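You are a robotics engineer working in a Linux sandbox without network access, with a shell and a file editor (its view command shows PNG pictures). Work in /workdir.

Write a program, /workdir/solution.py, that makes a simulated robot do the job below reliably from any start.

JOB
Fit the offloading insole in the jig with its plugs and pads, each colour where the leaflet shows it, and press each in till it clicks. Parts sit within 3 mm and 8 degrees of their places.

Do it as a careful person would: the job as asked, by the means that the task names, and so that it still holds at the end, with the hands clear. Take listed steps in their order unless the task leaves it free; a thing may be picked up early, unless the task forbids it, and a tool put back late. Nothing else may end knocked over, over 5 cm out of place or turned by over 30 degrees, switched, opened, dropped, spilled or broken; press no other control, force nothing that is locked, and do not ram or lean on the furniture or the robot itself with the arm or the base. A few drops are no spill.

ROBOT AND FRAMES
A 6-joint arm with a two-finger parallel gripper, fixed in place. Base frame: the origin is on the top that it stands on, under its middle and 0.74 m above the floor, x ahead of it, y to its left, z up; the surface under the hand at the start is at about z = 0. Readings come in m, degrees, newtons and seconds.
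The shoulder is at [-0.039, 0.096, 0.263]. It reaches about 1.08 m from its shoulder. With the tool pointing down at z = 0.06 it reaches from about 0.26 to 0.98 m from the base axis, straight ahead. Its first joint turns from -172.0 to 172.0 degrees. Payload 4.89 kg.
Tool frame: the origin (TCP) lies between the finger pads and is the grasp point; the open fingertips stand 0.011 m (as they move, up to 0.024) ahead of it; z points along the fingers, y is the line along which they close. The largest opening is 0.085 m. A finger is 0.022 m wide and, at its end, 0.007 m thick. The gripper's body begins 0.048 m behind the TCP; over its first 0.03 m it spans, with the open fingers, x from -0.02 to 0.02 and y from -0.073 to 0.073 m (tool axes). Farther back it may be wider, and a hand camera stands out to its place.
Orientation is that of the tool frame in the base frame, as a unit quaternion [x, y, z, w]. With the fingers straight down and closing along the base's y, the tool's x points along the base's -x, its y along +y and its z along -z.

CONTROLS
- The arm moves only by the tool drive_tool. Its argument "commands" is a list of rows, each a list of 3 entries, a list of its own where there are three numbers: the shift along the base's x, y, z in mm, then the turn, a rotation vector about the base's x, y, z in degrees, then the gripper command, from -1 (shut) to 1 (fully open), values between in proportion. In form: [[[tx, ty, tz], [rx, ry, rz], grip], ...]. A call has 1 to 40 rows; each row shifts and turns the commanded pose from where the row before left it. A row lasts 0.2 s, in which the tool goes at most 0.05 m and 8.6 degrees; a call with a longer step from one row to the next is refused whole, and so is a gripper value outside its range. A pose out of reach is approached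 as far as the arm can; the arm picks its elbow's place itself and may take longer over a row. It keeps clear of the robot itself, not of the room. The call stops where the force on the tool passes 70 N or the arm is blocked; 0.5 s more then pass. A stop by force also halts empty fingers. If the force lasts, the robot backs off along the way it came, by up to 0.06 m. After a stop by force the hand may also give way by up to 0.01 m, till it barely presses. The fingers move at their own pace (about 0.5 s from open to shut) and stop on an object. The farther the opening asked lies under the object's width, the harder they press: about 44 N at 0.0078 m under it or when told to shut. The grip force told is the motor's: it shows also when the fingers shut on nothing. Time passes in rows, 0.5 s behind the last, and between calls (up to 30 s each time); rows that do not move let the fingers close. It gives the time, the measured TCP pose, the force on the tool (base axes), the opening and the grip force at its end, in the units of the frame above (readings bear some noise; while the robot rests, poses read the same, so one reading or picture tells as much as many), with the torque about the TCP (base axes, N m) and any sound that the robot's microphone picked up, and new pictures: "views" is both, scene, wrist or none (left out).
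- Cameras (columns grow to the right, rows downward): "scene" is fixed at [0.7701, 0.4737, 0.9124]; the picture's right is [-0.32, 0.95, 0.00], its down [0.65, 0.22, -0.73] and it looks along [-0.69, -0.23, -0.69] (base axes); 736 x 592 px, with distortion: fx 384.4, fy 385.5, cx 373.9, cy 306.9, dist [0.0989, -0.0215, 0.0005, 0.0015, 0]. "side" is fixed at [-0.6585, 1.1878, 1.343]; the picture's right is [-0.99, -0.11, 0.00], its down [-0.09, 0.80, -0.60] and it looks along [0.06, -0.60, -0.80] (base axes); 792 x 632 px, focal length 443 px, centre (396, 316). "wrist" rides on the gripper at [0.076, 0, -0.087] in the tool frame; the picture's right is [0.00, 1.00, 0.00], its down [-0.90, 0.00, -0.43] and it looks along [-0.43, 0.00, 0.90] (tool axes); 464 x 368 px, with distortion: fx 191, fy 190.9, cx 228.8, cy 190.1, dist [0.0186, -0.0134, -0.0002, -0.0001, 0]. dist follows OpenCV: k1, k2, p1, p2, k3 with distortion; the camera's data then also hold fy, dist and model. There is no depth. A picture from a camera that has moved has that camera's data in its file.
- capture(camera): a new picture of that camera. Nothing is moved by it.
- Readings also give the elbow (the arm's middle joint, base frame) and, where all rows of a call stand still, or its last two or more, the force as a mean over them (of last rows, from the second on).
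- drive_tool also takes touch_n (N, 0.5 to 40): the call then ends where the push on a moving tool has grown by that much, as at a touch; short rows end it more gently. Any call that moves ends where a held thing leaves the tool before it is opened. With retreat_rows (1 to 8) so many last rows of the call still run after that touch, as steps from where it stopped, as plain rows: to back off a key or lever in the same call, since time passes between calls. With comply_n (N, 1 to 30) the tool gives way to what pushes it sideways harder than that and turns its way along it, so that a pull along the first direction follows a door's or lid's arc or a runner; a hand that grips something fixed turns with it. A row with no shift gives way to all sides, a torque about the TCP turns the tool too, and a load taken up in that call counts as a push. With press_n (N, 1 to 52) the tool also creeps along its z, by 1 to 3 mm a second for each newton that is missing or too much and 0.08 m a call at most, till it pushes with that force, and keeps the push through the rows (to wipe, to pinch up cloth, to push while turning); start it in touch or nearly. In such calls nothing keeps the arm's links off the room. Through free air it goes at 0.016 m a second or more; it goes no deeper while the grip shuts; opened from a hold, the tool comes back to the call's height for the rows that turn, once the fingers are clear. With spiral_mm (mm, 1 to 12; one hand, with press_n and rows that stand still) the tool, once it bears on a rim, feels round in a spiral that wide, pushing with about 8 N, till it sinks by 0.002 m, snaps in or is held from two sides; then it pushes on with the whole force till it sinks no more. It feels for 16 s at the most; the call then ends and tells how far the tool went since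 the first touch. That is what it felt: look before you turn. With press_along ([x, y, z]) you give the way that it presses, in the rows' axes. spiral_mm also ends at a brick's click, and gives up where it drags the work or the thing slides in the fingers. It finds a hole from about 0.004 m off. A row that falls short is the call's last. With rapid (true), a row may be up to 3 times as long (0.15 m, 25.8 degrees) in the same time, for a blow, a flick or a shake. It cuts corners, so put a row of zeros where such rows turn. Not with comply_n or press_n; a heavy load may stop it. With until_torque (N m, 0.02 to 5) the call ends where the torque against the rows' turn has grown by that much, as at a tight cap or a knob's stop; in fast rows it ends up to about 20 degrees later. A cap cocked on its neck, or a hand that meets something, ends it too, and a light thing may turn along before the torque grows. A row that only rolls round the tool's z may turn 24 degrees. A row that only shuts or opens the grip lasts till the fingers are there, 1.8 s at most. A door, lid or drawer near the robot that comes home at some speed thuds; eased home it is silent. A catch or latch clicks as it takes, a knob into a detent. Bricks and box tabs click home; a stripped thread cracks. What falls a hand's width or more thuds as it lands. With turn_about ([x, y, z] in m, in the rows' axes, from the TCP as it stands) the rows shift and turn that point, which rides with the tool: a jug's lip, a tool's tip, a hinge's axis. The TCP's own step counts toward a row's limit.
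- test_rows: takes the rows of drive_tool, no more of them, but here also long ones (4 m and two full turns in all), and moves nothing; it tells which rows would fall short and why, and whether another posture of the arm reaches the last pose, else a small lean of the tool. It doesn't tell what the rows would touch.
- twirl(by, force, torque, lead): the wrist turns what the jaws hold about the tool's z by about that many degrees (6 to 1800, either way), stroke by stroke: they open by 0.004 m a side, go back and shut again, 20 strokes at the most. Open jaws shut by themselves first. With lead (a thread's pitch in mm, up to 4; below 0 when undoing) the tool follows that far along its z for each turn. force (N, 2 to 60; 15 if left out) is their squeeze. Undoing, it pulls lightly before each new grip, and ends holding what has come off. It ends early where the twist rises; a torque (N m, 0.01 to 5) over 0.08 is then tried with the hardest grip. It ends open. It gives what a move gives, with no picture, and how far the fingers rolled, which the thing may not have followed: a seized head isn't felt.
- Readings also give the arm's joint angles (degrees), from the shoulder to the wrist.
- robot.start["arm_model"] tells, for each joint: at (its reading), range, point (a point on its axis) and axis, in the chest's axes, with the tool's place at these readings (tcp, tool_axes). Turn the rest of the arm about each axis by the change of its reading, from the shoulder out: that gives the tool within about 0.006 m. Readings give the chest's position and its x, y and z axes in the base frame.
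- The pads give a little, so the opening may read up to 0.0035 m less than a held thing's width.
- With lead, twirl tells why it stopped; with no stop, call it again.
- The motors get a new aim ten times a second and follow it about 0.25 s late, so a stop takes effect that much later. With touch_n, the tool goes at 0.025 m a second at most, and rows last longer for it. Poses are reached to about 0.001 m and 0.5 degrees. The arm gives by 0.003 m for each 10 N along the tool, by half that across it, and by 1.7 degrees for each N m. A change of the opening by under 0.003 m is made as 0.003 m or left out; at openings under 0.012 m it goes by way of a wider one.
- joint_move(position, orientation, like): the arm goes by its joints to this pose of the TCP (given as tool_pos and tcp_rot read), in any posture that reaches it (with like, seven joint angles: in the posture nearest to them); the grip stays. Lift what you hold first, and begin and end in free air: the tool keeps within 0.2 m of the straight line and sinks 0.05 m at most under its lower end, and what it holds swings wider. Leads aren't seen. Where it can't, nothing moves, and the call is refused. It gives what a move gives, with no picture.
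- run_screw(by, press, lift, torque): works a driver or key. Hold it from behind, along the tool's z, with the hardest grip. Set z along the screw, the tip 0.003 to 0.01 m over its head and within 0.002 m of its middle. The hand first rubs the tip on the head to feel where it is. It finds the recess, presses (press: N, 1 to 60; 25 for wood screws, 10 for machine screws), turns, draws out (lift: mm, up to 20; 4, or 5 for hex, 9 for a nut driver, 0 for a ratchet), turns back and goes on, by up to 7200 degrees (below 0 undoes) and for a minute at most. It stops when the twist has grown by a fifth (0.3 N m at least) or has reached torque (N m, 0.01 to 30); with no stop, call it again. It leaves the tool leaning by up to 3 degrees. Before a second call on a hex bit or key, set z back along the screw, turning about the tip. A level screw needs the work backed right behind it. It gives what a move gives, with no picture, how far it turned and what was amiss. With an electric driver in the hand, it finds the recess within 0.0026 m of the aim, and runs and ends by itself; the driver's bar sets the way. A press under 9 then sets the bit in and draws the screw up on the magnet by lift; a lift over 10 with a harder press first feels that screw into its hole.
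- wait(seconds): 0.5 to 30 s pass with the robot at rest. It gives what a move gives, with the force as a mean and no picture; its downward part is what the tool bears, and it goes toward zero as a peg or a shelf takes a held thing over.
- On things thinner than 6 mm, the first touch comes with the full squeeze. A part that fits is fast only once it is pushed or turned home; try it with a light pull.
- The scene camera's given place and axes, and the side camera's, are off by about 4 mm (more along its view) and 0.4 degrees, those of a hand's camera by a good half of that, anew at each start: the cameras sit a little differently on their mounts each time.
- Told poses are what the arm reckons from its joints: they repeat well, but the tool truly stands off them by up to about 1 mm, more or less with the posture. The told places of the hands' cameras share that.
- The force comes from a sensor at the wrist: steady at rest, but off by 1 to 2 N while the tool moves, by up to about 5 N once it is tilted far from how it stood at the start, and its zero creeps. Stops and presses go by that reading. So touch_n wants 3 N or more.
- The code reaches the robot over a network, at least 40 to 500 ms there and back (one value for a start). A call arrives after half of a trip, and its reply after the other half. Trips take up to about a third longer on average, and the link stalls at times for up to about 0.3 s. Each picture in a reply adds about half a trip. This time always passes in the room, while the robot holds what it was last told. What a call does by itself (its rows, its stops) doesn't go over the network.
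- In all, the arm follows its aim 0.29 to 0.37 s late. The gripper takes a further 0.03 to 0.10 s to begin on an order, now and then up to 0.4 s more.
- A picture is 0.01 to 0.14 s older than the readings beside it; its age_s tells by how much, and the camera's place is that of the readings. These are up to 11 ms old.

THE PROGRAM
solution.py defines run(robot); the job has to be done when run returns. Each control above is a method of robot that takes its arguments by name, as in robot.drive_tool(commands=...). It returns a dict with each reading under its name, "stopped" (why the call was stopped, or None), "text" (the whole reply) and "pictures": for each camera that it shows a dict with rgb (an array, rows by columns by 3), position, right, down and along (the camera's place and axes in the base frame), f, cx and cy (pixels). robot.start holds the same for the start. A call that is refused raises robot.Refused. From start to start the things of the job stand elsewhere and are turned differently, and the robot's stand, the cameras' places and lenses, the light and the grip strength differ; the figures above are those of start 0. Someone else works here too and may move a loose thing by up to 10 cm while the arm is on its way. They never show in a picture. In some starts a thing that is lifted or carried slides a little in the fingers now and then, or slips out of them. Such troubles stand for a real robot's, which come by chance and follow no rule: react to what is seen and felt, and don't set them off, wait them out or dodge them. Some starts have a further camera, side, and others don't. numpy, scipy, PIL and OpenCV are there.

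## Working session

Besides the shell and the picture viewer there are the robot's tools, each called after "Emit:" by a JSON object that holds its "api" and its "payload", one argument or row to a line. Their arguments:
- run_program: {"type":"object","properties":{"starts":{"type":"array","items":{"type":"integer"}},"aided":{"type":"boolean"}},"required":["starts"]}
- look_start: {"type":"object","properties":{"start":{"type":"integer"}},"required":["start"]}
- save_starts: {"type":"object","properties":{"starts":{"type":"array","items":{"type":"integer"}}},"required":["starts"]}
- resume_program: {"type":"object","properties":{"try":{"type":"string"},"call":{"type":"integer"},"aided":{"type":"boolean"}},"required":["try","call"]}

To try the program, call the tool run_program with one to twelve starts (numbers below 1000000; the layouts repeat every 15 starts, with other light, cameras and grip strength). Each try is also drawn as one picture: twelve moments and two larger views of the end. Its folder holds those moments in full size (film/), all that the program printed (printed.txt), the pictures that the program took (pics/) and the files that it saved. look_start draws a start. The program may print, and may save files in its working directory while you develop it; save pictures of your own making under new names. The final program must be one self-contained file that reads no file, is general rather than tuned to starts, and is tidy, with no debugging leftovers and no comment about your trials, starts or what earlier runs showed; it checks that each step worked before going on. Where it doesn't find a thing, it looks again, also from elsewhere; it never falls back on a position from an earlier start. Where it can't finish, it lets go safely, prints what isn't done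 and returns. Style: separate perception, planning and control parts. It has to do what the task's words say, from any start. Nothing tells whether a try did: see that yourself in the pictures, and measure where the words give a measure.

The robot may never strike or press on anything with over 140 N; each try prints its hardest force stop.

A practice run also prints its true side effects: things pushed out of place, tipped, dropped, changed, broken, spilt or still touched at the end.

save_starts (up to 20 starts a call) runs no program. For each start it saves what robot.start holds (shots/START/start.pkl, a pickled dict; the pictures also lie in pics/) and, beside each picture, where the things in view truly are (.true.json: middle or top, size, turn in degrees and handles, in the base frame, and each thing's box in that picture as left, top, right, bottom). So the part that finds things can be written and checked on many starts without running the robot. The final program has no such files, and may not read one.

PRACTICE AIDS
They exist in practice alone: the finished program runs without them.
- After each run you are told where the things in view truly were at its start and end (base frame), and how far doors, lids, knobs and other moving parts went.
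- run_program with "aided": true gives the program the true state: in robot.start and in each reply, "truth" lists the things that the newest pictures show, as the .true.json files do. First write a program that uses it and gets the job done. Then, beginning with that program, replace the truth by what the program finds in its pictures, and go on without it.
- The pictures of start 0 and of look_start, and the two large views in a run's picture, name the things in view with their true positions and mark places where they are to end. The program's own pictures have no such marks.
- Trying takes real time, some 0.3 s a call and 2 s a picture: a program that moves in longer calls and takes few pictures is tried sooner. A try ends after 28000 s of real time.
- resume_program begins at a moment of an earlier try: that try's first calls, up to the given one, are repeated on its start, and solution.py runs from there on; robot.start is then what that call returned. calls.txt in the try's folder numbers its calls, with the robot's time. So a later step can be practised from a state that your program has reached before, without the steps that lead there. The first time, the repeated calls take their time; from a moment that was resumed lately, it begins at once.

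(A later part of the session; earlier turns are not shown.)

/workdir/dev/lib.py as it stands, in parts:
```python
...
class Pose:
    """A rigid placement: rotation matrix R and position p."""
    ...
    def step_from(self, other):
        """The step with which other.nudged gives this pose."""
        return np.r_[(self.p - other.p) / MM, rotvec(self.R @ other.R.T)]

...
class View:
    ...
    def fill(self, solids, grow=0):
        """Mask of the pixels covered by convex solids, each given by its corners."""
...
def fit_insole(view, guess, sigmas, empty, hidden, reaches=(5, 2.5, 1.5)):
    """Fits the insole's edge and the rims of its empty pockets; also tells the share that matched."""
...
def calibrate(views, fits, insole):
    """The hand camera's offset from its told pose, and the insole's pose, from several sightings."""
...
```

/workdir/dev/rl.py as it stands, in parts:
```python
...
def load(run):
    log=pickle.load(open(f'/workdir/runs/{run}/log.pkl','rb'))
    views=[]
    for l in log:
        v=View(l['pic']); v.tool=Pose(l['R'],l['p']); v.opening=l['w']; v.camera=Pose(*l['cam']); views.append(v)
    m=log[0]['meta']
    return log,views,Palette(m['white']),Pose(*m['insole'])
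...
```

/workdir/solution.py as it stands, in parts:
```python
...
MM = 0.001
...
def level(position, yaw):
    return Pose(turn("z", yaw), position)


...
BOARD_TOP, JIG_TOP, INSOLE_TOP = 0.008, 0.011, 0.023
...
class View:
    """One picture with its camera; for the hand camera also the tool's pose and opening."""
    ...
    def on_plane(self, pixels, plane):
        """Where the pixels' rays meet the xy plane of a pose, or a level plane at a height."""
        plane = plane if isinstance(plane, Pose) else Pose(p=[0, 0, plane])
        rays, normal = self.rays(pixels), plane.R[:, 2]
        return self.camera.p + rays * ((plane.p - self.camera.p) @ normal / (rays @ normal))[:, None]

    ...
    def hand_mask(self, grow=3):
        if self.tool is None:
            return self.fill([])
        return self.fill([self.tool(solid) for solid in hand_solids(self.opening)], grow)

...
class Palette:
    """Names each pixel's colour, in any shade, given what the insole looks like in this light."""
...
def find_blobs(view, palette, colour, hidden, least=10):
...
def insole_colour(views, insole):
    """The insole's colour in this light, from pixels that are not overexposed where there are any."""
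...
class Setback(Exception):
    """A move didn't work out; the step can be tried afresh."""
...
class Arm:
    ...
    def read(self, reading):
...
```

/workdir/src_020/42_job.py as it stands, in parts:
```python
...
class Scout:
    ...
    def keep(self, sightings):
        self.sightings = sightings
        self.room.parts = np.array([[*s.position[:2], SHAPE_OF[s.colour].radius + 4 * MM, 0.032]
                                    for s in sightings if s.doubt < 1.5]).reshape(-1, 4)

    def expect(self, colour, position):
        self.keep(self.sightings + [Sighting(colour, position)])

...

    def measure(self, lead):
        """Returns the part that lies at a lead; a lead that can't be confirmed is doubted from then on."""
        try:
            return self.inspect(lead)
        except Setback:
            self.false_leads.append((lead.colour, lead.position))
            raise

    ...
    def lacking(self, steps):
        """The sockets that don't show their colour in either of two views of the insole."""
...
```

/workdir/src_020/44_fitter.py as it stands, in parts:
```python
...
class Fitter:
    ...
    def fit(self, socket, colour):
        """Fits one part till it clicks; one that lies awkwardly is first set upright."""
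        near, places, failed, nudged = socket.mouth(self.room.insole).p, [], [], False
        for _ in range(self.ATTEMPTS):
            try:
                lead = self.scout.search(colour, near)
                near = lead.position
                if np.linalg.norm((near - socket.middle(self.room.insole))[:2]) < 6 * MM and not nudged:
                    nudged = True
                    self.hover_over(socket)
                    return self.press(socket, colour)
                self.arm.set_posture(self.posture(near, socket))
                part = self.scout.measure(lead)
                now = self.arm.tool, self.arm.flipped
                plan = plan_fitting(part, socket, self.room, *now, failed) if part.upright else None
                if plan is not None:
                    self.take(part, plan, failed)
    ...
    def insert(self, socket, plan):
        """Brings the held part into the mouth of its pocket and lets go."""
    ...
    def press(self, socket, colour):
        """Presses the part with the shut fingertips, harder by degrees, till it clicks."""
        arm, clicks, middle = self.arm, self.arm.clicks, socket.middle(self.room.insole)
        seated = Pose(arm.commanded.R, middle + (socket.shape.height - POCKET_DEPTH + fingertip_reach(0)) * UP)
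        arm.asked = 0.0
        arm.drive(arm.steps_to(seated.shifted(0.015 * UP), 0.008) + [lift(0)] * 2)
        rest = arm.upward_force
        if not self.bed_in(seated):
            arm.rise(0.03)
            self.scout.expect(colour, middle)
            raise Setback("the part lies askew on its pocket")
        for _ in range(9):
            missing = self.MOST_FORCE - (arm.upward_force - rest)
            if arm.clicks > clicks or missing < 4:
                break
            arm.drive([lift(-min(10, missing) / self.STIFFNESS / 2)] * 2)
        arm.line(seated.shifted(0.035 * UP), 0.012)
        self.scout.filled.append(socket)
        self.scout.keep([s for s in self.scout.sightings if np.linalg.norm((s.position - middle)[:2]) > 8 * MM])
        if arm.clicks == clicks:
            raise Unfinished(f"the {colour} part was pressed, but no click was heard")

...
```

View /workdir/runs/020_start108/film.png

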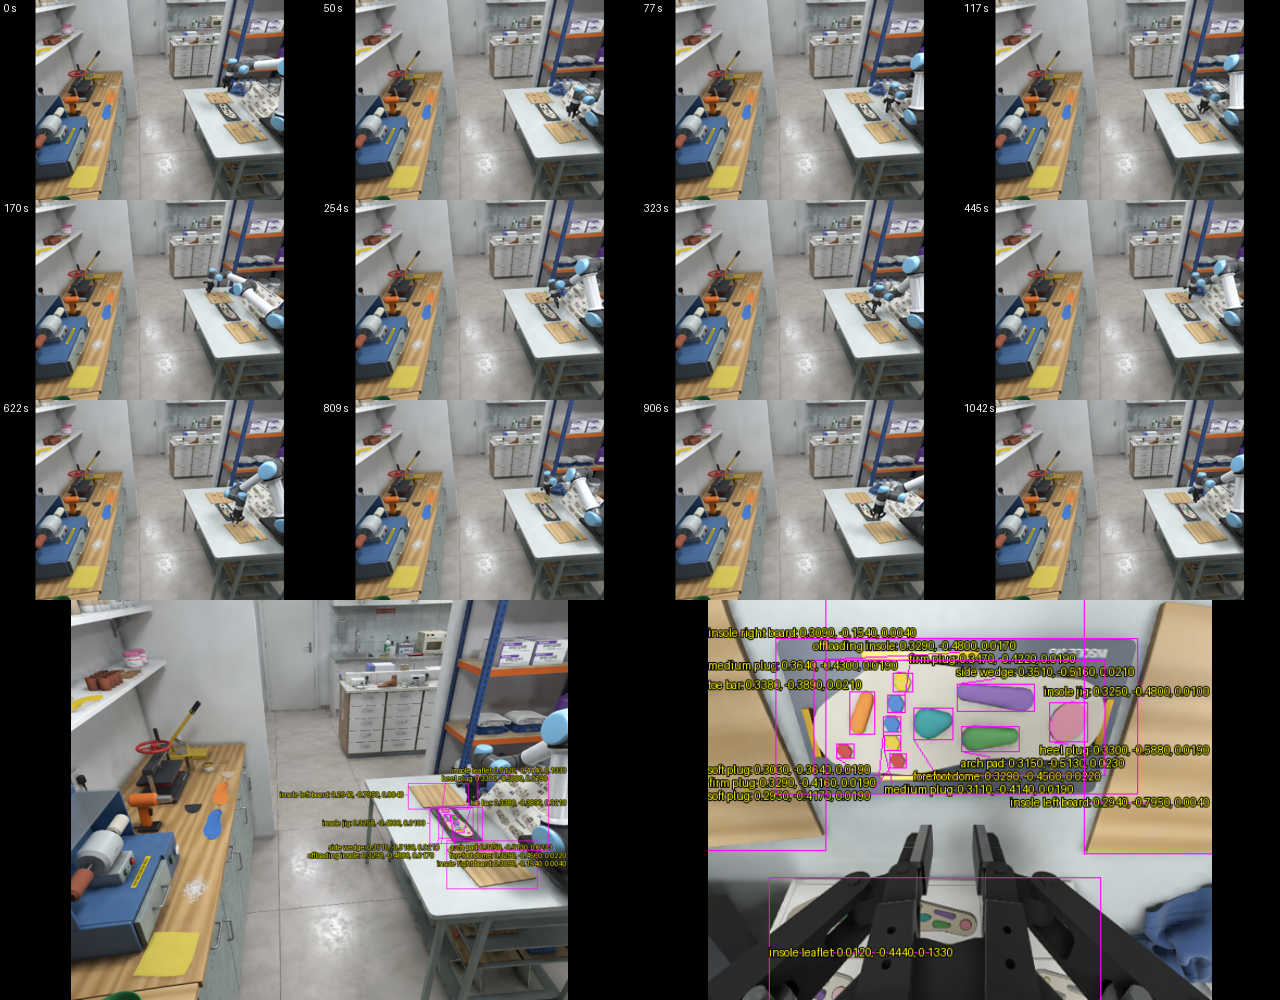

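```bash
cd /workdir && ls runs/020_start108/pics | head -6; python3 - <<'E'
import glob,cv2,numpy as np,json,os
fs=sorted(glob.glob('/workdir/runs/020_start108/pics/*wrist*.png'))
print(len(fs), fs[-1]); print(json.load(open(fs[80].replace('.png','.json'))))
for f in fs[88:]:
    j=json.load(open(f.replace('.png','.json')))
    print(os.path.basename(f), np.round(j['position'],3), end=' | ')
E
```

```text
000_scene.json
000_scene.png
000_side.json
000_side.png
000_wrist.json
000_wrist.png
142 /workdir/runs/020_start108/pics/762_wrist.png
{'position': [0.1642, -0.1438, 0.1877], 'right': [-0.3428, 0.9393, 0.0013], 'down': [0.8483, 0.309, 0.43], 'along': [0.4036, 0.1485, -0.9028], 'f': 191.0, 'cx': 228.8, 'cy': 190.1, 'fy': 190.9, 'dist': [0.0186, -0.0134, -0.0002, -0.0001, 0], 'model': 'radial', 'age_s': 0.043}
454_wrist.png [ 0.381 -0.228  0.189] | 457_wrist.png [ 0.433 -0.174  0.095] | 460_wrist.png [ 0.305 -0.276  0.097] | 463_wrist.png [ 0.329 -0.202  0.089] | 470_wrist.png [ 0.323 -0.289  0.153] | 474_wrist.png [ 0.347 -0.494  0.154] | 492_wrist.png [ 0.238 -0.824  0.187] | 495_wrist.png [ 0.163 -0.819  0.095] | 499_wrist.png [ 0.325 -0.8    0.094] | 502_wrist.png [ 0.232 -0.883  0.113] | 508_wrist.png [ 0.278 -0.745  0.152] | 530_wrist.png [ 0.268 -0.204  0.187] | 533_wrist.png [ 0.289 -0.293  0.12 ] | 536_wrist.png [ 0.338 -0.188  0.123] | 541_wrist.png [ 0.174 -0.265  0.1  ] | 547_wrist.png [ 0.309 -0.202  0.153] | 551_wrist.png [ 0.361 -0.466  0.153] | 567_wrist.png [ 0.159 -0.905  0.188] | 570_wrist.png [ 0.217 -0.879  0.114] | 573_wrist.png [ 0.075 -0.898  0.114] | 576_wrist.png [ 0.121 -0.844  0.112] | 589_wrist.png [ 0.228 -0.723  0.19 ] | 592_wrist.png [ 0.268 -0.785  0.115] | 596_wrist.png [ 0.237 -0.658  0.117] | 599_wrist.png [ 0.168 -0.782  0.118] | 605_wrist.png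 [ 0.254 -0.811  0.152] | 609_wrist.png [ 0.302 -0.429  0.154] | 623_wrist.png [ 0.323 -0.835  0.187] | 627_wrist.png [ 0.374 -0.802  0.11 ] | 630_wrist.png [ 0.286 -0.772  0.095] | 633_wrist.png [ 0.252 -0.889  0.095] | 639_wrist.png [ 0.262 -0.826  0.152] | 643_wrist.png [ 0.391 -0.424  0.154] | 664_wrist.png [ 0.249 -0.061  0.188] | 667_wrist.png [ 0.268 -0.137  0.096] | 670_wrist.png [ 0.338 -0.041  0.096] | 673_wrist.png [0.286 0.023 0.095] | 679_wrist.png [ 0.274 -0.124  0.152] | 683_wrist.png [ 0.348 -0.522  0.153] | 700_wrist.png [ 0.288 -0.475  0.234] | 703_wrist.png [ 0.267 -0.446  0.228] | 706_wrist.png [ 0.304 -0.423  0.303] | 709_wrist.png [ 0.294 -0.258  0.308] | 712_wrist.png [ 0.295 -0.077  0.308] | 715_wrist.png [ 0.294 -0.594  0.279] | 718_wrist.png [ 0.292 -0.773  0.279] | 724_wrist.png [ 0.321 -0.628  0.188] | 727_wrist.png [ 0.283 -0.666  0.109] | 730_wrist.png [ 0.249 -0.582  0.108] | 734_wrist.png [ 0.325 -0.573  0.094] | 737_wrist.png [ 0.377 -0.612  0.083] | 743_wrist.png [ 0.334 -0.541  0.166] | 747_wrist.png [ 0.337 -0.516  0.152] | 762_wrist.png [ 0.343 -0.476  0.238] | 
```

```bash
cd /workdir && awk '$2>600 && $2<760' runs/020_start108/calls.txt | tr '\n' ';' | cut -c1-4000
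```

```text
406 601.0 s drive_tool;407 602.1 s drive_tool;408 603.6 s drive_tool;409 603.8 s test_rows;410 604.9 s drive_tool;411 604.9 s capture;412 605.1 s test_rows;413 606.8 s drive_tool;414 606.8 s capture;415 607.0 s test_rows;416 611.7 s drive_tool;417 611.7 s capture;418 612.0 s test_rows;419 617.7 s drive_tool;420 617.7 s capture;421 618.1 s test_rows;422 622.4 s drive_tool;423 625.9 s drive_tool;424 627.7 s drive_tool;425 629.2 s drive_tool;426 629.2 s capture;427 629.4 s test_rows;428 631.5 s drive_tool;429 632.6 s drive_tool;430 632.6 s capture;431 634.0 s drive_tool;432 635.5 s drive_tool;433 636.6 s drive_tool;434 637.9 s drive_tool;435 639.2 s drive_tool;436 642.4 s drive_tool;437 643.5 s drive_tool;438 644.6 s drive_tool;439 645.7 s drive_tool;440 646.8 s drive_tool;441 648.3 s drive_tool;442 648.5 s test_rows;443 650.8 s drive_tool;444 656.8 s joint_move;445 656.8 s test_rows;446 661.0 s drive_tool;447 661.0 s capture;448 661.1 s test_rows;449 662.9 s drive_tool;450 662.9 s capture;451 663.1 s test_rows;452 671.8 s drive_tool;453 672.9 s drive_tool;454 672.9 s capture;455 673.1 s test_rows;456 675.5 s drive_tool;457 675.6 s capture;458 676.1 s test_rows;459 681.3 s drive_tool;460 684.4 s drive_tool;461 685.5 s drive_tool;462 687.0 s drive_tool;463 687.1 s capture;464 687.2 s test_rows;465 689.5 s drive_tool;466 689.8 s test_rows;467 691.4 s drive_tool;468 692.9 s drive_tool;469 694.3 s drive_tool;470 696.2 s drive_tool;471 699.0 s drive_tool;472 700.1 s drive_tool;473 701.2 s drive_tool;474 702.3 s drive_tool;475 703.4 s drive_tool;476 704.5 s drive_tool;477 705.6 s drive_tool;478 706.7 s drive_tool;479 707.9 s drive_tool;480 709.0 s drive_tool;481 710.9 s drive_tool;482 711.0 s test_rows;483 713.3 s drive_tool;484 713.3 s capture;485 713.5 s test_rows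;486 717.2 s drive_tool;487 717.2 s capture;488 717.4 s test_rows;489 719.7 s drive_tool;490 719.7 s capture;491 719.9 s test_rows;492 728.6 s drive_tool;493 730.3 s drive_tool;494 730.4 s capture;495 731.1 s test_rows;496 738.8 s drive_tool;497 742.1 s drive_tool;498 743.2 s drive_tool;499 744.7 s drive_tool;500 744.8 s capture;501 744.9 s test_rows;502 747.6 s drive_tool;503 748.7 s drive_tool;504 748.8 s capture;505 750.1 s drive_tool;506 751.0 s drive_tool;507 751.9 s drive_tool;508 753.4 s drive_tool;509 754.5 s drive_tool;510 755.9 s drive_tool;511 757.6 s drive_tool;
```

```bash
cd /workdir && mkdir -p pics && python3 - <<'E'
import cv2,numpy as np
ids=[502,508,700,706,724,737,747,762]
ims=[]
for i in ids:
    im=cv2.imread(f'/workdir/runs/020_start108/pics/{i:03d}_wrist.png'); cv2.putText(im,str(i),(5,20),0,0.7,(0,0,255),2); ims.append(im)
cv2.imwrite('/workdir/pics/v.png',np.vstack([np.hstack(ims[:4]),np.hstack(ims[4:])]))
E
```

```text
(no output)
```

View /workdir/pics/v.png

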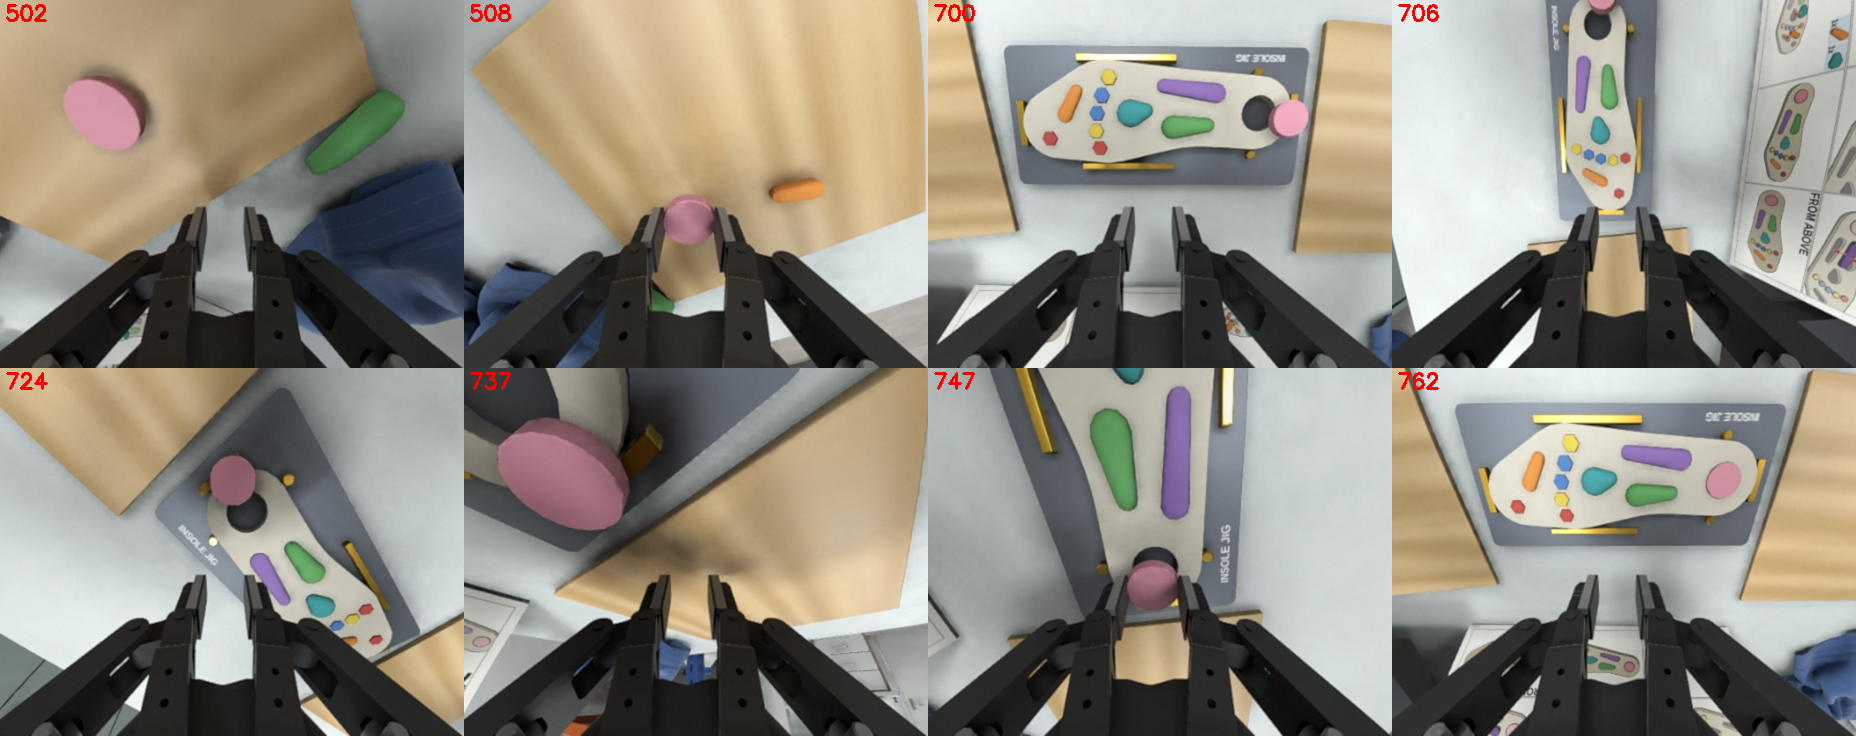

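```bash
cd /workdir && python3 - <<'E'
def sub(path, old, new):
    s=open(path).read(); assert s.count(old)==1,(path,old,s.count(old)); open(path,'w').write(s.replace(old,new))
sub('src/44_fitter.py','''                if np.linalg.norm((near - socket.middle(self.room.insole))[:2]) < 6 * MM and not nudged:
''','''                if not nudged and self.scout.lies_on(lead, socket):
''')
sub('src/44_fitter.py','''        self.scout.filled.append(socket)
        self.scout.keep([s for s in self.scout.sightings if np.linalg.norm((s.position - middle)[:2]) > 8 * MM])
        if arm.clicks == clicks:
''','''        self.scout.keep([s for s in self.scout.sightings if np.linalg.norm((s.position - middle)[:2]) > 0.015])
        if arm.clicks == clicks and self.scout.lacking([(socket, colour)]):
            self.scout.expect(colour, middle)
            raise Setback("the part isn't in its pocket")
        self.scout.filled.append(socket)
        if arm.clicks == clicks:
''')
sub('src/42_job.py','''    def measure(self, lead):
''','''    def lies_on(self, lead, socket):
        """Whether a lead at a pocket proves, at a look, to be a part that lies over its middle."""
        middle = socket.middle(self.room.insole)
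        if np.linalg.norm((lead.position - middle)[:2]) > 0.015:
            return False
        view = self.arm.view(middle, 0.18)
        blobs = find_blobs(view, self.palette, lead.colour, view.hand_mask())
        return any(np.linalg.norm((view.on_plane([blob.pixel], INSOLE_TOP + 3 * MM)[0] - middle)[:2]) < 6 * MM
                   for blob in blobs)

    def measure(self, lead):
''')
E
dev/build.sh final && awk 'length>120 {print FILENAME": "FNR": "length}' solution.py; python3 -c "import solution; print('ok')"
python3 - <<'E'
# offline check of the new look on the saved pictures of start 108
import sys,json,cv2,numpy as np
sys.path.insert(0,'/workdir'); import solution as S
def view(i):
    j=json.load(open(f'/workdir/runs/020_start108/pics/{i:03d}_wrist.json'))
    j['rgb']=cv2.imread(f'/workdir/runs/020_start108/pics/{i:03d}_wrist.png')[...,::-1].copy(); return S.View(j)
ins=S.level([0.329,-0.48,0.023],90)
pal=S.Palette(S.insole_colour([view(700),view(762)],ins))
cols=['red','red','yellow','blue','blue','yellow','pink','purple','green','orange','teal']
for i in (700,724,762):
    v=view(i); out=[]
    for s,c in zip(S.SOCKETS,cols):
        m=s.middle(ins); b=S.find_blobs(v,pal,c,v.hand_mask())
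        out.append('%s %.1f'%(c,min([np.linalg.norm((v.on_plane([x.pixel],0.026)[0]-m)[:2])*1000 for x in b],default=-1)))
    print(i,out)
E
```

```text
ok
700 ['red 1.7', 'red 3.1', 'yellow 2.7', 'blue 2.6', 'blue 2.9', 'yellow 3.3', 'pink 22.9', 'purple 6.1', 'green 5.6', 'orange 1.8', 'teal 3.8']
724 ['red 13.4', 'red 11.7', 'yellow 11.6', 'blue 11.0', 'blue 15.9', 'yellow 50.4', 'pink 31.2', 'purple 9.3', 'green 8.7', 'orange 10.3', 'teal 9.6']
762 ['red 1.8', 'red 3.2', 'yellow 2.5', 'blue 2.2', 'blue 2.2', 'yellow 2.2', 'pink 8.2', 'purple 5.8', 'green 5.2', 'orange 1.5', 'teal 3.5']
```

```bash
cd /workdir && python3 - <<'E'
import sys,json,cv2,glob,numpy as np
sys.path.insert(0,'/workdir'); import solution as S
np.set_printoptions(precision=2,suppress=True)
def view(f):
    j=json.load(open(f.replace('.png','.json'))); j['rgb']=cv2.imread(f)[...,::-1].copy(); return S.View(j)
fs=sorted(glob.glob('/workdir/runs/020_start108/pics/*wrist.png'))
ins=S.level([0.329,-0.48,0.023],90)
vs,fits=[],[]
for f in fs[2:6]:
    v=view(f); fit,share=S.fit_insole(v,ins,[6,6,6,1,1,3],S.SOCKETS,v.fill([]),(10,6,4,2,1.5)); print(f[-14:],round(share,2)); vs.append(v); fits.append(fit)
off,ins=S.calibrate(vs,fits,fits[0].pose); print('offset',off.step_from(S.Pose()),ins.p*1000,ins.yaw)
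for v in vs: v.camera=v.told@off
pal=S.Palette(S.insole_colour(vs,ins))
cols=['red','red','yellow','blue','blue','yellow','pink','purple','green','orange','teal']
for i in (700,724,762):
    v=view(f'/workdir/runs/020_start108/pics/{i:03d}_wrist.png'); v.camera=v.told@off; out=[]
    for s,c in zip(S.SOCKETS,cols):
        m=s.middle(ins); b=S.find_blobs(v,pal,c,v.hand_mask())
        out.append('%s %.1f'%(c,min([np.linalg.norm((v.on_plane([x.pixel],0.026)[0]-m)[:2])*1000 for x in b],default=-1)))
    print(i,out)
E
```

```text
/007_wrist.png 0.99
/011_wrist.png 0.89
/014_wrist.png 0.97
/018_wrist.png 0.92
offset [ 2.56  2.59 -3.88  0.11  0.26  0.12] [ 328.84 -479.61   22.89] 89.78076417676021
700 ['red 0.8', 'red 0.4', 'yellow 0.3', 'blue 0.5', 'blue 0.5', 'yellow 1.0', 'pink 30.1', 'purple 1.3', 'green 0.9', 'orange 0.7', 'teal 0.2']
724 ['red 3.1', 'red 3.0', 'yellow 3.0', 'blue 2.5', 'blue 17.7', 'yellow 54.4', 'pink 29.2', 'purple 4.2', 'green 3.1', 'orange 10.3', 'teal 2.3']
762 ['red 1.5', 'red 1.3', 'yellow 1.4', 'blue 0.8', 'blue 0.7', 'yellow 0.7', 'pink 2.1', 'purple 1.1', 'green 1.1', 'orange 1.7', 'teal 0.8']
```

```bash
cd /workdir && cp -r src src_021 && md5sum solution.py
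```

```text
0f40884ee495731b3ee2b9f0dcc3a74a  solution.py
```

Emit:
{"api": "run_program", "payload": {
  "starts": [108,110,111,112,113,114]
}}

```text
start 108: the program ran to its end; ended at 836 s after 566 calls; force stops 0; side effects: none; picture: runs/021_start108/film.png
truly, at the start (base frame, m): heel plug middle [0.244, -0.813, 0.013], turned -5.0 degrees; arch pad middle [0.145, -0.908, 0.012], turned -76.0 degrees; side wedge middle [0.26, -0.223, 0.014], turned 35.0 degrees; forefoot dome middle [0.255, -0.055, 0.015], turned 89.0 degrees; toe bar middle [0.325, -0.847, 0.014], turned -76.0 degrees; soft plug middle [0.145, -0.292, 0.005], turned 136.0 degrees; medium plug middle [0.206, -0.685, 0.013], turned 138.0 degrees; firm plug middle [0.174, -0.139, 0.013], turned -128.0 degrees; firm plug middle [0.364, -0.715, 0.013], turned 105.0 degrees; medium plug middle [0.388, -0.186, 0.013], turned 76.0 degrees; soft plug middle [0.404, -0.857, 0.013], turned -179.0 degrees; offloading insole middle [0.329, -0.48, 0.017], turned 90.0 degrees; insole jig middle [0.325, -0.48, 0.01], turned 90.0 degrees; insole right board middle [0.309, -0.154, 0.004], turned 96.0 degrees; insole leaflet middle [0.012, -0.444, 0.133], turned 89.0 degrees
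truly, at the end (base frame, m): heel plug middle [0.328, -0.588, 0.019], turned -17.0 degrees; arch pad middle [0.315, -0.512, 0.023], turned 89.0 degrees; side wedge middle [0.351, -0.516, 0.021], turned 90.0 degrees; forefoot dome middle [0.329, -0.456, 0.022], turned 90.0 degrees; toe bar middle [0.338, -0.388, 0.021], turned 90.0 degrees; soft plug middle [0.303, -0.364, 0.019], turned 150.0 degrees; medium plug middle [0.311, -0.414, 0.019], turned 149.0 degrees; firm plug middle [0.346, -0.422, 0.019], turned -91.0 degrees; firm plug middle [0.329, -0.416, 0.019], turned 90.0 degrees; medium plug middle [0.364, -0.43, 0.019], turned 89.0 degrees; soft plug middle [0.293, -0.417, 0.019], turned 151.0 degrees; offloading insole middle [0.329, -0.48, 0.017], turned 90.0 degrees; insole jig middle [0.325, -0.48, 0.01], turned 90.0 degrees; insole leaflet middle [0.012, -0.444, 0.133], turned 89.0 degrees; insole left board middle [0.294, -0.795, 0.004], turned 90.0 degrees; insole right board middle [0.309, -0.154, 0.004], turned 96.0 degrees
big toe: the red part clicked in
first ball: the red part clicked in
second ball: the yellow part clicked in
fifth ball: the yellow part clicked in
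third ball: the blue part clicked in
fourth ball: the blue part clicked in
heel: the pink part clicked in
side wedge: the purple part clicked in
arch: the green part slipped; trying again
arch: the green part clicked in
toe bar: the orange part clicked in
forefoot dome: the teal part clicked in
All parts are fitted.

start 110: the program ran to its end; ended at 773 s after 512 calls; force stops 0; side effects: none; picture: runs/021_start110/film.png
truly, at the start (base frame, m): heel plug middle [0.446, 0.728, 0.013], turned 145.0 degrees; arch pad middle [0.388, 0.65, 0.016], turned -12.0 degrees; side wedge middle [-0.002, 0.303, 0.014], turned 88.0 degrees; forefoot dome middle [-0.167, 0.183, 0.015], turned 49.0 degrees; toe bar middle [0.303, 0.89, 0.014], turned -31.0 degrees; medium plug middle [0.471, 0.871, 0.007], turned 143.0 degrees; firm plug middle [0.256, 0.765, 0.013], turned -120.0 degrees; soft plug middle [0.352, 0.822, 0.013], turned 38.0 degrees; insole leaflet middle [0.333, 0.364, 0.133], turned -140.0 degrees; blue shorts middle [0.642, 0.626, 0.032], its own corners (two of the hem, then the upper outer ends) [[0.642, 0.568, 0.001], [0.712, 0.678, 0.002], [0.652, 0.688, 0.002], [0.549, 0.599, 0.001]], the middle of its top edge [0.569, 0.704, 0.004], 23% lying open; offloading insole middle [0.107, 0.572, 0.017], turned -135.0 degrees; insole jig middle [0.11, 0.569, 0.01], turned -135.0 degrees; insole left board middle [0.362, 0.772, 0.004], turned -135.0 degrees
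truly, at the end (base frame, m): heel plug middle [0.183, 0.648, 0.019], turned 149.0 degrees; arch pad middle [0.14, 0.585, 0.023], turned -135.0 degrees; side wedge middle [0.116, 0.613, 0.021], turned -136.0 degrees; forefoot dome middle [0.09, 0.555, 0.022], turned -135.0 degrees; toe bar middle [0.035, 0.514, 0.021], turned -136.0 degrees; soft plug middle [0.042, 0.472, 0.019], turned 164.0 degrees; medium plug middle [0.046, 0.562, 0.019], turned 165.0 degrees; firm plug middle [0.053, 0.544, 0.019], turned 165.0 degrees; firm plug middle [0.061, 0.527, 0.019], turned -135.0 degrees; medium plug middle [0.072, 0.513, 0.019], turned -136.0 degrees; soft plug middle [0.087, 0.502, 0.019], turned 46.0 degrees; offloading insole middle [0.107, 0.572, 0.017], turned -135.0 degrees; insole jig middle [0.11, 0.569, 0.01], turned -135.0 degrees; insole leaflet middle [0.333, 0.364, 0.133], turned -140.0 degrees; insole left board middle [0.362, 0.772, 0.004], turned -135.0 degrees; insole right board middle [-0.131, 0.307, 0.004], turned -136.0 degrees
big toe: the red part clicked in
first ball: the red part clicked in
second ball: the yellow part clicked in
fifth ball: the yellow part clicked in
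third ball: the blue part clicked in
fourth ball: the blue part clicked in
heel: the pink part clicked in
side wedge: the purple part clicked in
arch: the green part clicked in
toe bar: the orange part clicked in
forefoot dome: the teal part clicked in
All parts are fitted.

start 111: the program ran to its end; ended at 868 s after 545 calls; force stops 0; side effects: none; picture: runs/021_start111/film.png
truly, at the start (base frame, m): heel plug middle [0.679, -0.347, 0.013], turned 83.0 degrees; arch pad middle [0.767, -0.432, 0.008], turned -174.0 degrees; side wedge middle [0.138, -0.385, 0.014], turned 19.0 degrees; forefoot dome middle [0.116, -0.325, 0.015], turned -22.0 degrees; toe bar middle [0.921, -0.207, 0.014], turned 85.0 degrees; medium plug middle [0.932, -0.261, 0.013], turned 126.0 degrees; firm plug middle [0.722, -0.19, 0.013], turned -165.0 degrees; soft plug middle [0.878, -0.095, 0.005], turned -16.0 degrees; offloading insole middle [0.48, -0.221, 0.017], turned 180.0 degrees; insole jig middle [0.48, -0.225, 0.01], turned -180.0 degrees; insole leaflet middle [0.481, -0.52, 0.133], turned 177.0 degrees; insole left board middle [0.802, -0.26, 0.004], turned 180.0 degrees
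truly, at the end (base frame, m): heel plug middle [0.588, -0.222, 0.019], turned 90.0 degrees; arch pad middle [0.513, -0.236, 0.023], turned -180.0 degrees; side wedge middle [0.516, -0.2, 0.021], turned 180.0 degrees; forefoot dome middle [0.456, -0.221, 0.022], turned 180.0 degrees; toe bar middle [0.389, -0.212, 0.021], turned 180.0 degrees; soft plug middle [0.364, -0.247, 0.019], turned 0.0 degrees; medium plug middle [0.414, -0.239, 0.019], turned 120.0 degrees; firm plug middle [0.422, -0.204, 0.019], turned 59.0 degrees; firm plug middle [0.416, -0.221, 0.019], turned 178.0 degrees; medium plug middle [0.43, -0.186, 0.019], turned 179.0 degrees; soft plug middle [0.417, -0.257, 0.019], turned -60.0 degrees; offloading insole middle [0.48, -0.221, 0.017], turned 180.0 degrees; insole jig middle [0.48, -0.225, 0.01], turned -180.0 degrees; insole leaflet middle [0.481, -0.52, 0.133], turned 177.0 degrees; insole right board middle [0.158, -0.26, 0.004], turned 180.0 degrees; insole left board middle [0.802, -0.26, 0.004], turned 180.0 degrees
big toe: the red part clicked in
first ball: the red part clicked in
second ball: the yellow part clicked in
fifth ball: the yellow part clicked in
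third ball: the blue part wasn't gripped; trying again
third ball: the blue part isn't where it was; trying again
third ball: the blue part clicked in
fourth ball: the blue part clicked in
heel: the pink part clicked in
side wedge: the purple part clicked in
arch: the green part clicked in
toe bar: the orange part clicked in
forefoot dome: the teal part clicked in
All parts are fitted.

start 112: the program ran to its end; ended at 974 s after 570 calls; force stops 0; side effects: none; picture: runs/021_start112/film.png
truly, at the start (base frame, m): heel plug middle [0.869, -0.403, 0.011], turned 32.0 degrees; arch pad middle [0.789, -0.404, 0.014], turned -41.0 degrees; side wedge middle [0.16, -0.369, 0.014], turned -7.0 degrees; forefoot dome middle [0.071, -0.35, 0.015], turned 115.0 degrees; toe bar middle [0.822, -0.217, 0.014], turned -88.0 degrees; soft plug middle [-0.015, -0.313, 0.013], turned -144.0 degrees; medium plug middle [0.621, -0.368, 0.013], turned -163.0 degrees; firm plug middle [0.145, -0.265, 0.013], turned -114.0 degrees; firm plug middle [0.672, -0.19, 0.013], turned -165.0 degrees; medium plug middle [0.155, -0.183, 0.013], turned 160.0 degrees; soft plug middle [0.879, -0.227, 0.013], turned 59.0 degrees; offloading insole middle [0.43, -0.221, 0.017], turned 180.0 degrees; insole jig middle [0.43, -0.225, 0.01], turned -180.0 degrees; insole left board middle [0.752, -0.26, 0.004], turned -180.0 degrees
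truly, at the end (base frame, m): heel plug middle [0.538, -0.222, 0.019], turned 36.0 degrees; arch pad middle [0.463, -0.235, 0.023], turned -180.0 degrees; side wedge middle [0.466, -0.199, 0.021], turned 180.0 degrees; forefoot dome middle [0.406, -0.221, 0.022], turned 180.0 degrees; toe bar middle [0.339, -0.211, 0.021], turned 180.0 degrees; soft plug middle [0.314, -0.247, 0.019], turned -120.0 degrees; medium plug middle [0.38, -0.186, 0.019], turned 179.0 degrees; firm plug middle [0.366, -0.221, 0.019], turned -61.0 degrees; firm plug middle [0.372, -0.203, 0.019], turned 180.0 degrees; medium plug middle [0.364, -0.239, 0.019], turned -120.0 degrees; soft plug middle [0.367, -0.257, 0.019], turned 60.0 degrees; offloading insole middle [0.43, -0.221, 0.017], turned 180.0 degrees; insole jig middle [0.43, -0.225, 0.01], turned 180.0 degrees; insole leaflet middle [0.41, -0.521, 0.133], turned -177.0 degrees; insole right board middle [0.115, -0.258, 0.004], turned -180.0 degrees; insole left board middle [0.752, -0.26, 0.004], turned 180.0 degrees
big toe: the red part clicked in
first ball: the red part clicked in
second ball: the yellow part clicked in
fifth ball: the yellow part clicked in
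third ball: the blue part clicked in
fourth ball: the blue part clicked in
heel: the pink part clicked in
side wedge: the purple part clicked in
arch: the green part clicked in
toe bar: the orange part clicked in
forefoot dome: the teal part clicked in
All parts are fitted.

start 113: the program ran to its end; ended at 772 s after 501 calls; force stops 0; side effects: none; picture: runs/021_start113/film.png
truly, at the start (base frame, m): heel plug middle [0.713, 0.167, 0.012], turned 113.0 degrees; arch pad middle [0.757, 0.299, 0.016], turned -134.0 degrees; side wedge middle [0.28, -0.198, 0.014], turned 9.0 degrees; forefoot dome middle [0.239, -0.283, 0.015], turned -149.0 degrees; toe bar middle [0.655, 0.442, 0.014], turned 113.0 degrees; medium plug middle [0.838, 0.308, 0.013], turned 3.0 degrees; firm plug middle [0.371, -0.136, 0.013], turned 131.0 degrees; firm plug middle [0.581, 0.331, 0.013], turned -129.0 degrees; soft plug middle [0.695, 0.396, 0.013], turned -58.0 degrees; offloading insole middle [0.425, 0.112, 0.017], turned -135.0 degrees; insole jig middle [0.428, 0.11, 0.01], turned -135.0 degrees; insole leaflet middle [0.633, -0.123, 0.133], turned -136.0 degrees
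truly, at the end (base frame, m): heel plug middle [0.502, 0.189, 0.019], turned 123.0 degrees; arch pad middle [0.458, 0.126, 0.023], turned -135.0 degrees; side wedge middle [0.435, 0.153, 0.021], turned -135.0 degrees; forefoot dome middle [0.408, 0.096, 0.022], turned -135.0 degrees; toe bar middle [0.354, 0.054, 0.021], turned -135.0 degrees; soft plug middle [0.361, 0.012, 0.019], turned 44.0 degrees; medium plug middle [0.365, 0.102, 0.019], turned -16.0 degrees; firm plug middle [0.38, 0.067, 0.019], turned 105.0 degrees; firm plug middle [0.372, 0.084, 0.019], turned -134.0 degrees; medium plug middle [0.391, 0.053, 0.019], turned -135.0 degrees; soft plug middle [0.406, 0.043, 0.019], turned -76.0 degrees; offloading insole middle [0.425, 0.113, 0.017], turned -135.0 degrees; insole jig middle [0.428, 0.11, 0.01], turned -135.0 degrees; insole leaflet middle [0.633, -0.123, 0.133], turned -136.0 degrees; insole right board middle [0.224, -0.138, 0.004], turned -135.0 degrees; insole left board middle [0.687, 0.322, 0.004], turned -144.0 degrees
big toe: the red part clicked in
first ball: the red part clicked in
second ball: the yellow part wasn't gripped; trying again
second ball: the yellow part clicked in
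fifth ball: the yellow part clicked in
third ball: the blue part clicked in
fourth ball: the blue part clicked in
heel: the pink part clicked in
side wedge: the purple part clicked in
arch: the green part clicked in
toe bar: the orange part clicked in
forefoot dome: the teal part clicked in
All parts are fitted.

start 114: the program ran to its end; ended at 2527 s after 1399 calls; force stops 0; side effects: none; picture: runs/021_start114/film.png
truly, at the start (base frame, m): heel plug middle [0.942, -0.308, 0.011], turned 39.0 degrees; arch pad middle [0.653, -0.376, 0.013], turned 37.0 degrees; side wedge middle [0.197, -0.319, 0.014], turned -132.0 degrees; forefoot dome middle [0.047, -0.386, 0.015], turned 33.0 degrees; toe bar middle [0.916, -0.152, 0.014], turned -39.0 degrees; soft plug middle [0.148, -0.375, 0.013], turned -3.0 degrees; medium plug middle [0.881, -0.349, 0.013], turned 44.0 degrees; firm plug middle [0.722, -0.19, 0.013], turned -165.0 degrees; medium plug middle [0.198, -0.185, 0.013], turned 160.0 degrees; soft plug middle [0.901, -0.232, 0.013], turned 157.0 degrees; insole leaflet middle [0.507, -0.533, 0.133], turned 178.0 degrees; offloading insole middle [0.48, -0.221, 0.017], turned -180.0 degrees; insole jig middle [0.48, -0.225, 0.01], turned -180.0 degrees; insole right board middle [0.158, -0.26, 0.004], turned -180.0 degrees
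truly, at the end (base frame, m): heel plug middle [0.588, -0.22, 0.019], turned 38.0 degrees; arch pad middle [0.513, -0.235, 0.023], turned -179.0 degrees; side wedge middle [0.515, -0.199, 0.021], turned -179.0 degrees; forefoot dome middle [0.456, -0.221, 0.022], turned -180.0 degrees; toe bar middle [0.388, -0.212, 0.021], turned 180.0 degrees; medium plug middle [0.43, -0.186, 0.019], turned 120.0 degrees; firm plug middle [0.416, -0.221, 0.019], turned -180.0 degrees; soft plug middle [0.417, -0.257, 0.019], turned 121.0 degrees; insole left board middle [0.802, -0.26, 0.004], turned -180.0 degrees; insole jig middle [0.48, -0.225, 0.01], turned -180.0 degrees; offloading insole middle [0.48, -0.221, 0.017], turned -180.0 degrees; blue shorts middle [0.897, -0.561, 0.032], its own corners (two of the hem, then the upper outer ends) [[0.856, -0.602, 0.001], [0.983, -0.574, 0.002], [0.948, -0.525, 0.002], [0.812, -0.515, 0.001]], the middle of its top edge [0.901, -0.454, 0.004], 23% lying open; insole leaflet middle [0.507, -0.533, 0.133], turned 178.0 degrees
ing again
fifth ball: the yellow part clicked in
third ball: the blue part clicked in
fourth ball: the blue part is out of sight; trying again
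fourth ball: the blue part isn't where it was; trying again
fourth ball: there is no room to grip the blue part; trying again
fourth ball: there is no room to grip the blue part; trying again
fourth ball: there is no room to grip the blue part; trying again
fourth ball: there is no room to grip the blue part; trying again
fourth ball: there is no room to grip the blue part; trying again
fourth ball: there is no room to grip the blue part; trying again
fourth ball: there is no room to grip the blue part; trying again
fourth ball: there is no room to grip the blue part; trying again
fourth ball: there is no room to grip the blue part; trying again
fourth ball: there is no room to grip the blue part; trying again
fourth ball: there is no room to grip the blue part; trying again
fourth ball: there is no room to grip the blue part; trying again
fourth ball: the blue part could not be fitted
heel: the pink part clicked in
side wedge: the purple part clicked in
arch: the arm didn't get there (stopped in row 11: the held thing left the tool; the commanded pose is now the measured one); trying again
arch: the green part clicked in
toe bar: the orange part clicked in
forefoot dome: the arm didn't get there (stopped in row 11: the held thing left the tool; the commanded pose is now the measured one); trying again
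forefoot dome: the teal part clicked in
fourth ball: there is no room to grip the blue part; trying again
fourth ball: there is no room to grip the blue part; trying again
fourth ball: there is no room to grip the blue part; trying again
fourth ball: there is no room to grip the blue part; trying again
fourth ball: there is no room to grip the blue part; trying again
fourth ball: there is no room to grip the blue part; trying again
fourth ball: there is no room to grip the blue part; trying again
fourth ball: there is no room to grip the blue part; trying again
fourth ball: there is no room to grip the blue part; trying again
fourth ball: there is no room to grip the blue part; trying again
fourth ball: there is no room to grip the blue part; trying again
fourth ball: there is no room to grip the blue part; trying again
fourth ball: there is no room to grip the blue part; trying again
fourth ball: there is no room to grip the blue part; trying again
fourth ball: the blue part could not be fitted
Not done: fourth ball
```

```bash
cd /workdir; head -12 runs/021_start114/printed.txt; python3 - <<'E'
import glob,cv2,numpy as np,json,os
fs=sorted(glob.glob('/workdir/runs/021_start114/pics/*wrist*.png'))
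print(len(fs))
for f in fs[:150]:
    j=json.load(open(f.replace('.png','.json')))
    p=np.array(j['position']);a=np.array(j['along']);d=np.array(j['down']); s=a-0.4*d; q=p+s*(0.01-p[2])/s[2]
    print(os.path.basename(f)[:-10], np.round(q[:2],2), round(p[2],2), end=' | ')
E
grep -o '"[^"]*firm[^}]*}' shots/14/pics/*scene.true.json | cut -c1-200
```

```text
big toe: the red part clicked in
first ball: the red part clicked in
second ball: the yellow part clicked in
fifth ball: the part has shifted in the fingers; trying again
fifth ball: the yellow part clicked in
third ball: the blue part clicked in
fourth ball: the blue part is out of sight; trying again
fourth ball: the blue part isn't where it was; trying again
fourth ball: there is no room to grip the blue part; trying again
fourth ball: there is no room to grip the blue part; trying again
fourth ball: there is no room to grip the blue part; trying again
fourth ball: there is no room to grip the blue part; trying again
377
000 [ 0.3  -0.41] 0.38 | 003 [ 0.47 -0.23] 0.26 | 007 [ 0.48 -0.22] 0.18 | 011 [ 0.48 -0.22] 0.18 | 015 [ 0.48 -0.22] 0.18 | 018 [ 0.48 -0.22] 0.18 | 022 [ 0.32 -0.49] 0.21 | 026 [ 0.24 -0.26] 0.31 | 029 [ 0.06 -0.26] 0.31 | 033 [ 0.72 -0.26] 0.31 | 036 [ 0.9  -0.26] 0.31 | 061 [ 0.15 -0.38] 0.19 | 064 [ 0.18 -0.43] 0.11 | 068 [ 0.09 -0.38] 0.11 | 071 [ 0.14 -0.38] 0.09 | 075 [ 0.15 -0.37] 0.06 | 082 [ 0.21 -0.38] 0.15 | 087 [ 0.43 -0.25] 0.15 | 1001 [ 0.48 -0.25] 0.31 | 1004 [ 0.24 -0.26] 0.31 | 1007 [ 0.05 -0.26] 0.3 | 1010 [ 0.72 -0.26] 0.31 | 1013 [ 0.9  -0.26] 0.28 | 1016 [ 0.43 -0.2 ] 0.3 | 1019 [ 0.48 -0.25] 0.3 | 1022 [ 0.25 -0.25] 0.31 | 1025 [ 0.72 -0.25] 0.26 | 1028 [ 0.03 -0.25] 0.31 | 1031 [ 0.94 -0.25] 0.21 | 1038 [ 1.03 -0.39] 0.24 | 1041 [ 0.81 -0.39] 0.24 | 1044 [ 0.59 -0.39] 0.24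 | 1047 [ 0.37 -0.39] 0.24 | 104 [ 0.9  -0.23] 0.19 | 1050 [ 0.15 -0.39] 0.24 | 1053 [-0.07 -0.39] 0.24 | 1059 [-0.01 -0.3 ] 0.16 | 1062 [ 0.   -0.21] 0.17 | 1065 [ 0.04 -0.29] 0.14 | 1068 [-0.05 -0.27] 0.11 | 1071 [-0.01 -0.29] 0.15 | 1074 [ 0.04 -0.28] 0.13 | 1077 [-0.05 -0.27] 0.11 | 1081 [-0.01 -0.29] 0.15 | 1084 [ 0.   -0.35] 0.27 | 1087 [ 0.01 -0.3 ] 0.16 | 108 [ 0.9  -0.29] 0.11 | 1090 [-0.04 -0.29] 0.16 | 1093 [ 0.06 -0.3 ] 0.18 | 1096 [-0.04 -0.28] 0.11 | 1099 [-0.04 -0.28] 0.15 | 1103 [ 0.05 -0.28] 0.13 | 1106 [-0.04 -0.28] 0.11 | 1109 [-0.04 -0.28] 0.15 | 1112 [ 0.01 -0.35] 0.27 | 1115 [ 0.01 -0.3 ] 0.16 | 1118 [-0.04 -0.29] 0.16 | 111 [ 0.9  -0.17] 0.11 | 1121 [ 0.06 -0.3 ] 0.18 | 1124 [-0.04 -0.28] 0.11 | 1127 [-0.04 -0.28] 0.15 | 1132 [ 0.05 -0.28] 0.13 | 1135 [-0.04 -0.28] 0.11 | 1138 [-0.04 -0.28] 0.15 | 1141 [ 0.   -0.35] 0.27 | 1144 [ 0.01 -0.3 ] 0.16 | 1147 [-0.04 -0.29] 0.16 | 1150 [ 0.05 -0.28] 0.13 | 1153 [-0.04 -0.28] 0.11 | 1156 [-0.04 -0.28] 0.15 | 1159 [ 0.01 -0.21] 0.16 | 115 [ 0.91 -0.23] 0.06 | 1162 [ 0.01 -0.29] 0.11 | 1165 [-0.04 -0.28] 0.15 | 1168 [ 0.01 -0.35] 0.27 | 1171 [ 0.01 -0.3 ] 0.16 | 1174 [-0.04 -0.29] 0.16 | 1177 [ 0.06 -0.31] 0.18 | 1180 [-0.04 -0.28] 0.11 | 1184 [-0.04 -0.28] 0.15 | 1188 [ 0.05 -0.28] 0.13 | 118 [ 0.91 -0.19] 0.06 | 1191 [-0.04 -0.28] 0.11 | 1194 [-0.04 -0.28] 0.15 | 1197 [ 0.01 -0.35] 0.27 | 1200 [ 0.01 -0.3 ] 0.16 | 1203 [-0.04 -0.29] 0.16 | 1206 [ 0.07 -0.31] 0.18 | 1209 [-0.04 -0.28] 0.11 | 1212 [-0.04 -0.28] 0.15 | 1216 [ 0.05 -0.28] 0.13 | 1219 [-0.04 -0.28] 0.11 | 1222 [-0.04 -0.28] 0.15 | 1225 [ 0.   -0.35] 0.27 | 1228 [ 0.01 -0.3 ] 0.16 | 122 [ 0.9  -0.24] 0.09 | 1231 [-0.04 -0.29] 0.16 | 1234 [ 0.07 -0.3 ] 0.18 | 1238 [-0.04 -0.28] 0.11 | 1241 [-0.04 -0.28] 0.15 | 1245 [ 0.05 -0.28] 0.13 | 1248 [-0.04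 -0.28] 0.11 | 1251 [-0.04 -0.28] 0.15 | 1254 [ 0.01 -0.35] 0.27 | 1257 [ 0.01 -0.3 ] 0.16 | 1260 [-0.04 -0.29] 0.16 | 1263 [ 0.06 -0.31] 0.18 | 1266 [-0.04 -0.28] 0.11 | 1269 [-0.04 -0.28] 0.15 | 126 [ 0.91 -0.23] 0.05 | 1272 [ 0.01 -0.21] 0.16 | 1275 [ 0.01 -0.29] 0.11 | 1278 [-0.04 -0.28] 0.15 | 1281 [ 0.   -0.35] 0.27 | 1284 [ 0.01 -0.3 ] 0.16 | 1287 [-0.04 -0.29] 0.16 | 1290 [ 0.07 -0.3 ] 0.18 | 1294 [-0.04 -0.28] 0.11 | 1297 [-0.04 -0.28] 0.15 | 1300 [ 0.01 -0.21] 0.16 | 1303 [ 0.01 -0.29] 0.11 | 1306 [-0.04 -0.28] 0.15 | 1309 [ 0.   -0.35] 0.27 | 1312 [ 0.01 -0.3 ] 0.16 | 1315 [-0.04 -0.29] 0.16 | 1318 [ 0.06 -0.31] 0.18 | 1321 [-0.04 -0.28] 0.11 | 1324 [-0.04 -0.28] 0.15 | 1328 [ 0.05 -0.28] 0.13 | 1331 [-0.03 -0.28] 0.11 | 1334 [-0.04 -0.28] 0.15 | 1337 [ 0.   -0.35] 0.27 | 133 [ 0.89 -0.17] 0.15 | 1340 [ 0.01 -0.3 ] 0.16 | 1343 [-0.04 -0.29] 0.16 | 1346 [ 0.06 -0.31] 0.18 | 1349 [-0.04 -0.28] 0.11 | 1353 [-0.04 -0.28] 0.15 | 1357 [ 0.05 -0.28] 0.13 | 1360 [-0.04 -0.28] 0.11 | 1363 [-0.04 -0.28] 0.15 | 1366 [ 0.01 -0.35] 0.27 | 1369 [ 0.01 -0.3 ] 0.16 | 1372 [-0.04 -0.29] 0.16 | 1375 [ 0.07 -0.31] 0.18 | 1378 [-0.04 -0.28] 0.11 | 1381 [-0.04 -0.28] 0.15 | 1385 [ 0.05 -0.28] 0.13 | 1388 [-0.04 -0.28] 0.11 | 138 [ 0.45 -0.2 ] 0.15 | "firm plug", "centre": [0.61, 0.341, 0.013], "size": [0.016, 0.014, 0.01], "yaw": -120.0, "tilt": 0, "foot_top_z": [0.008, 0.019], "box": [219, 338, 225, 343]}
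```

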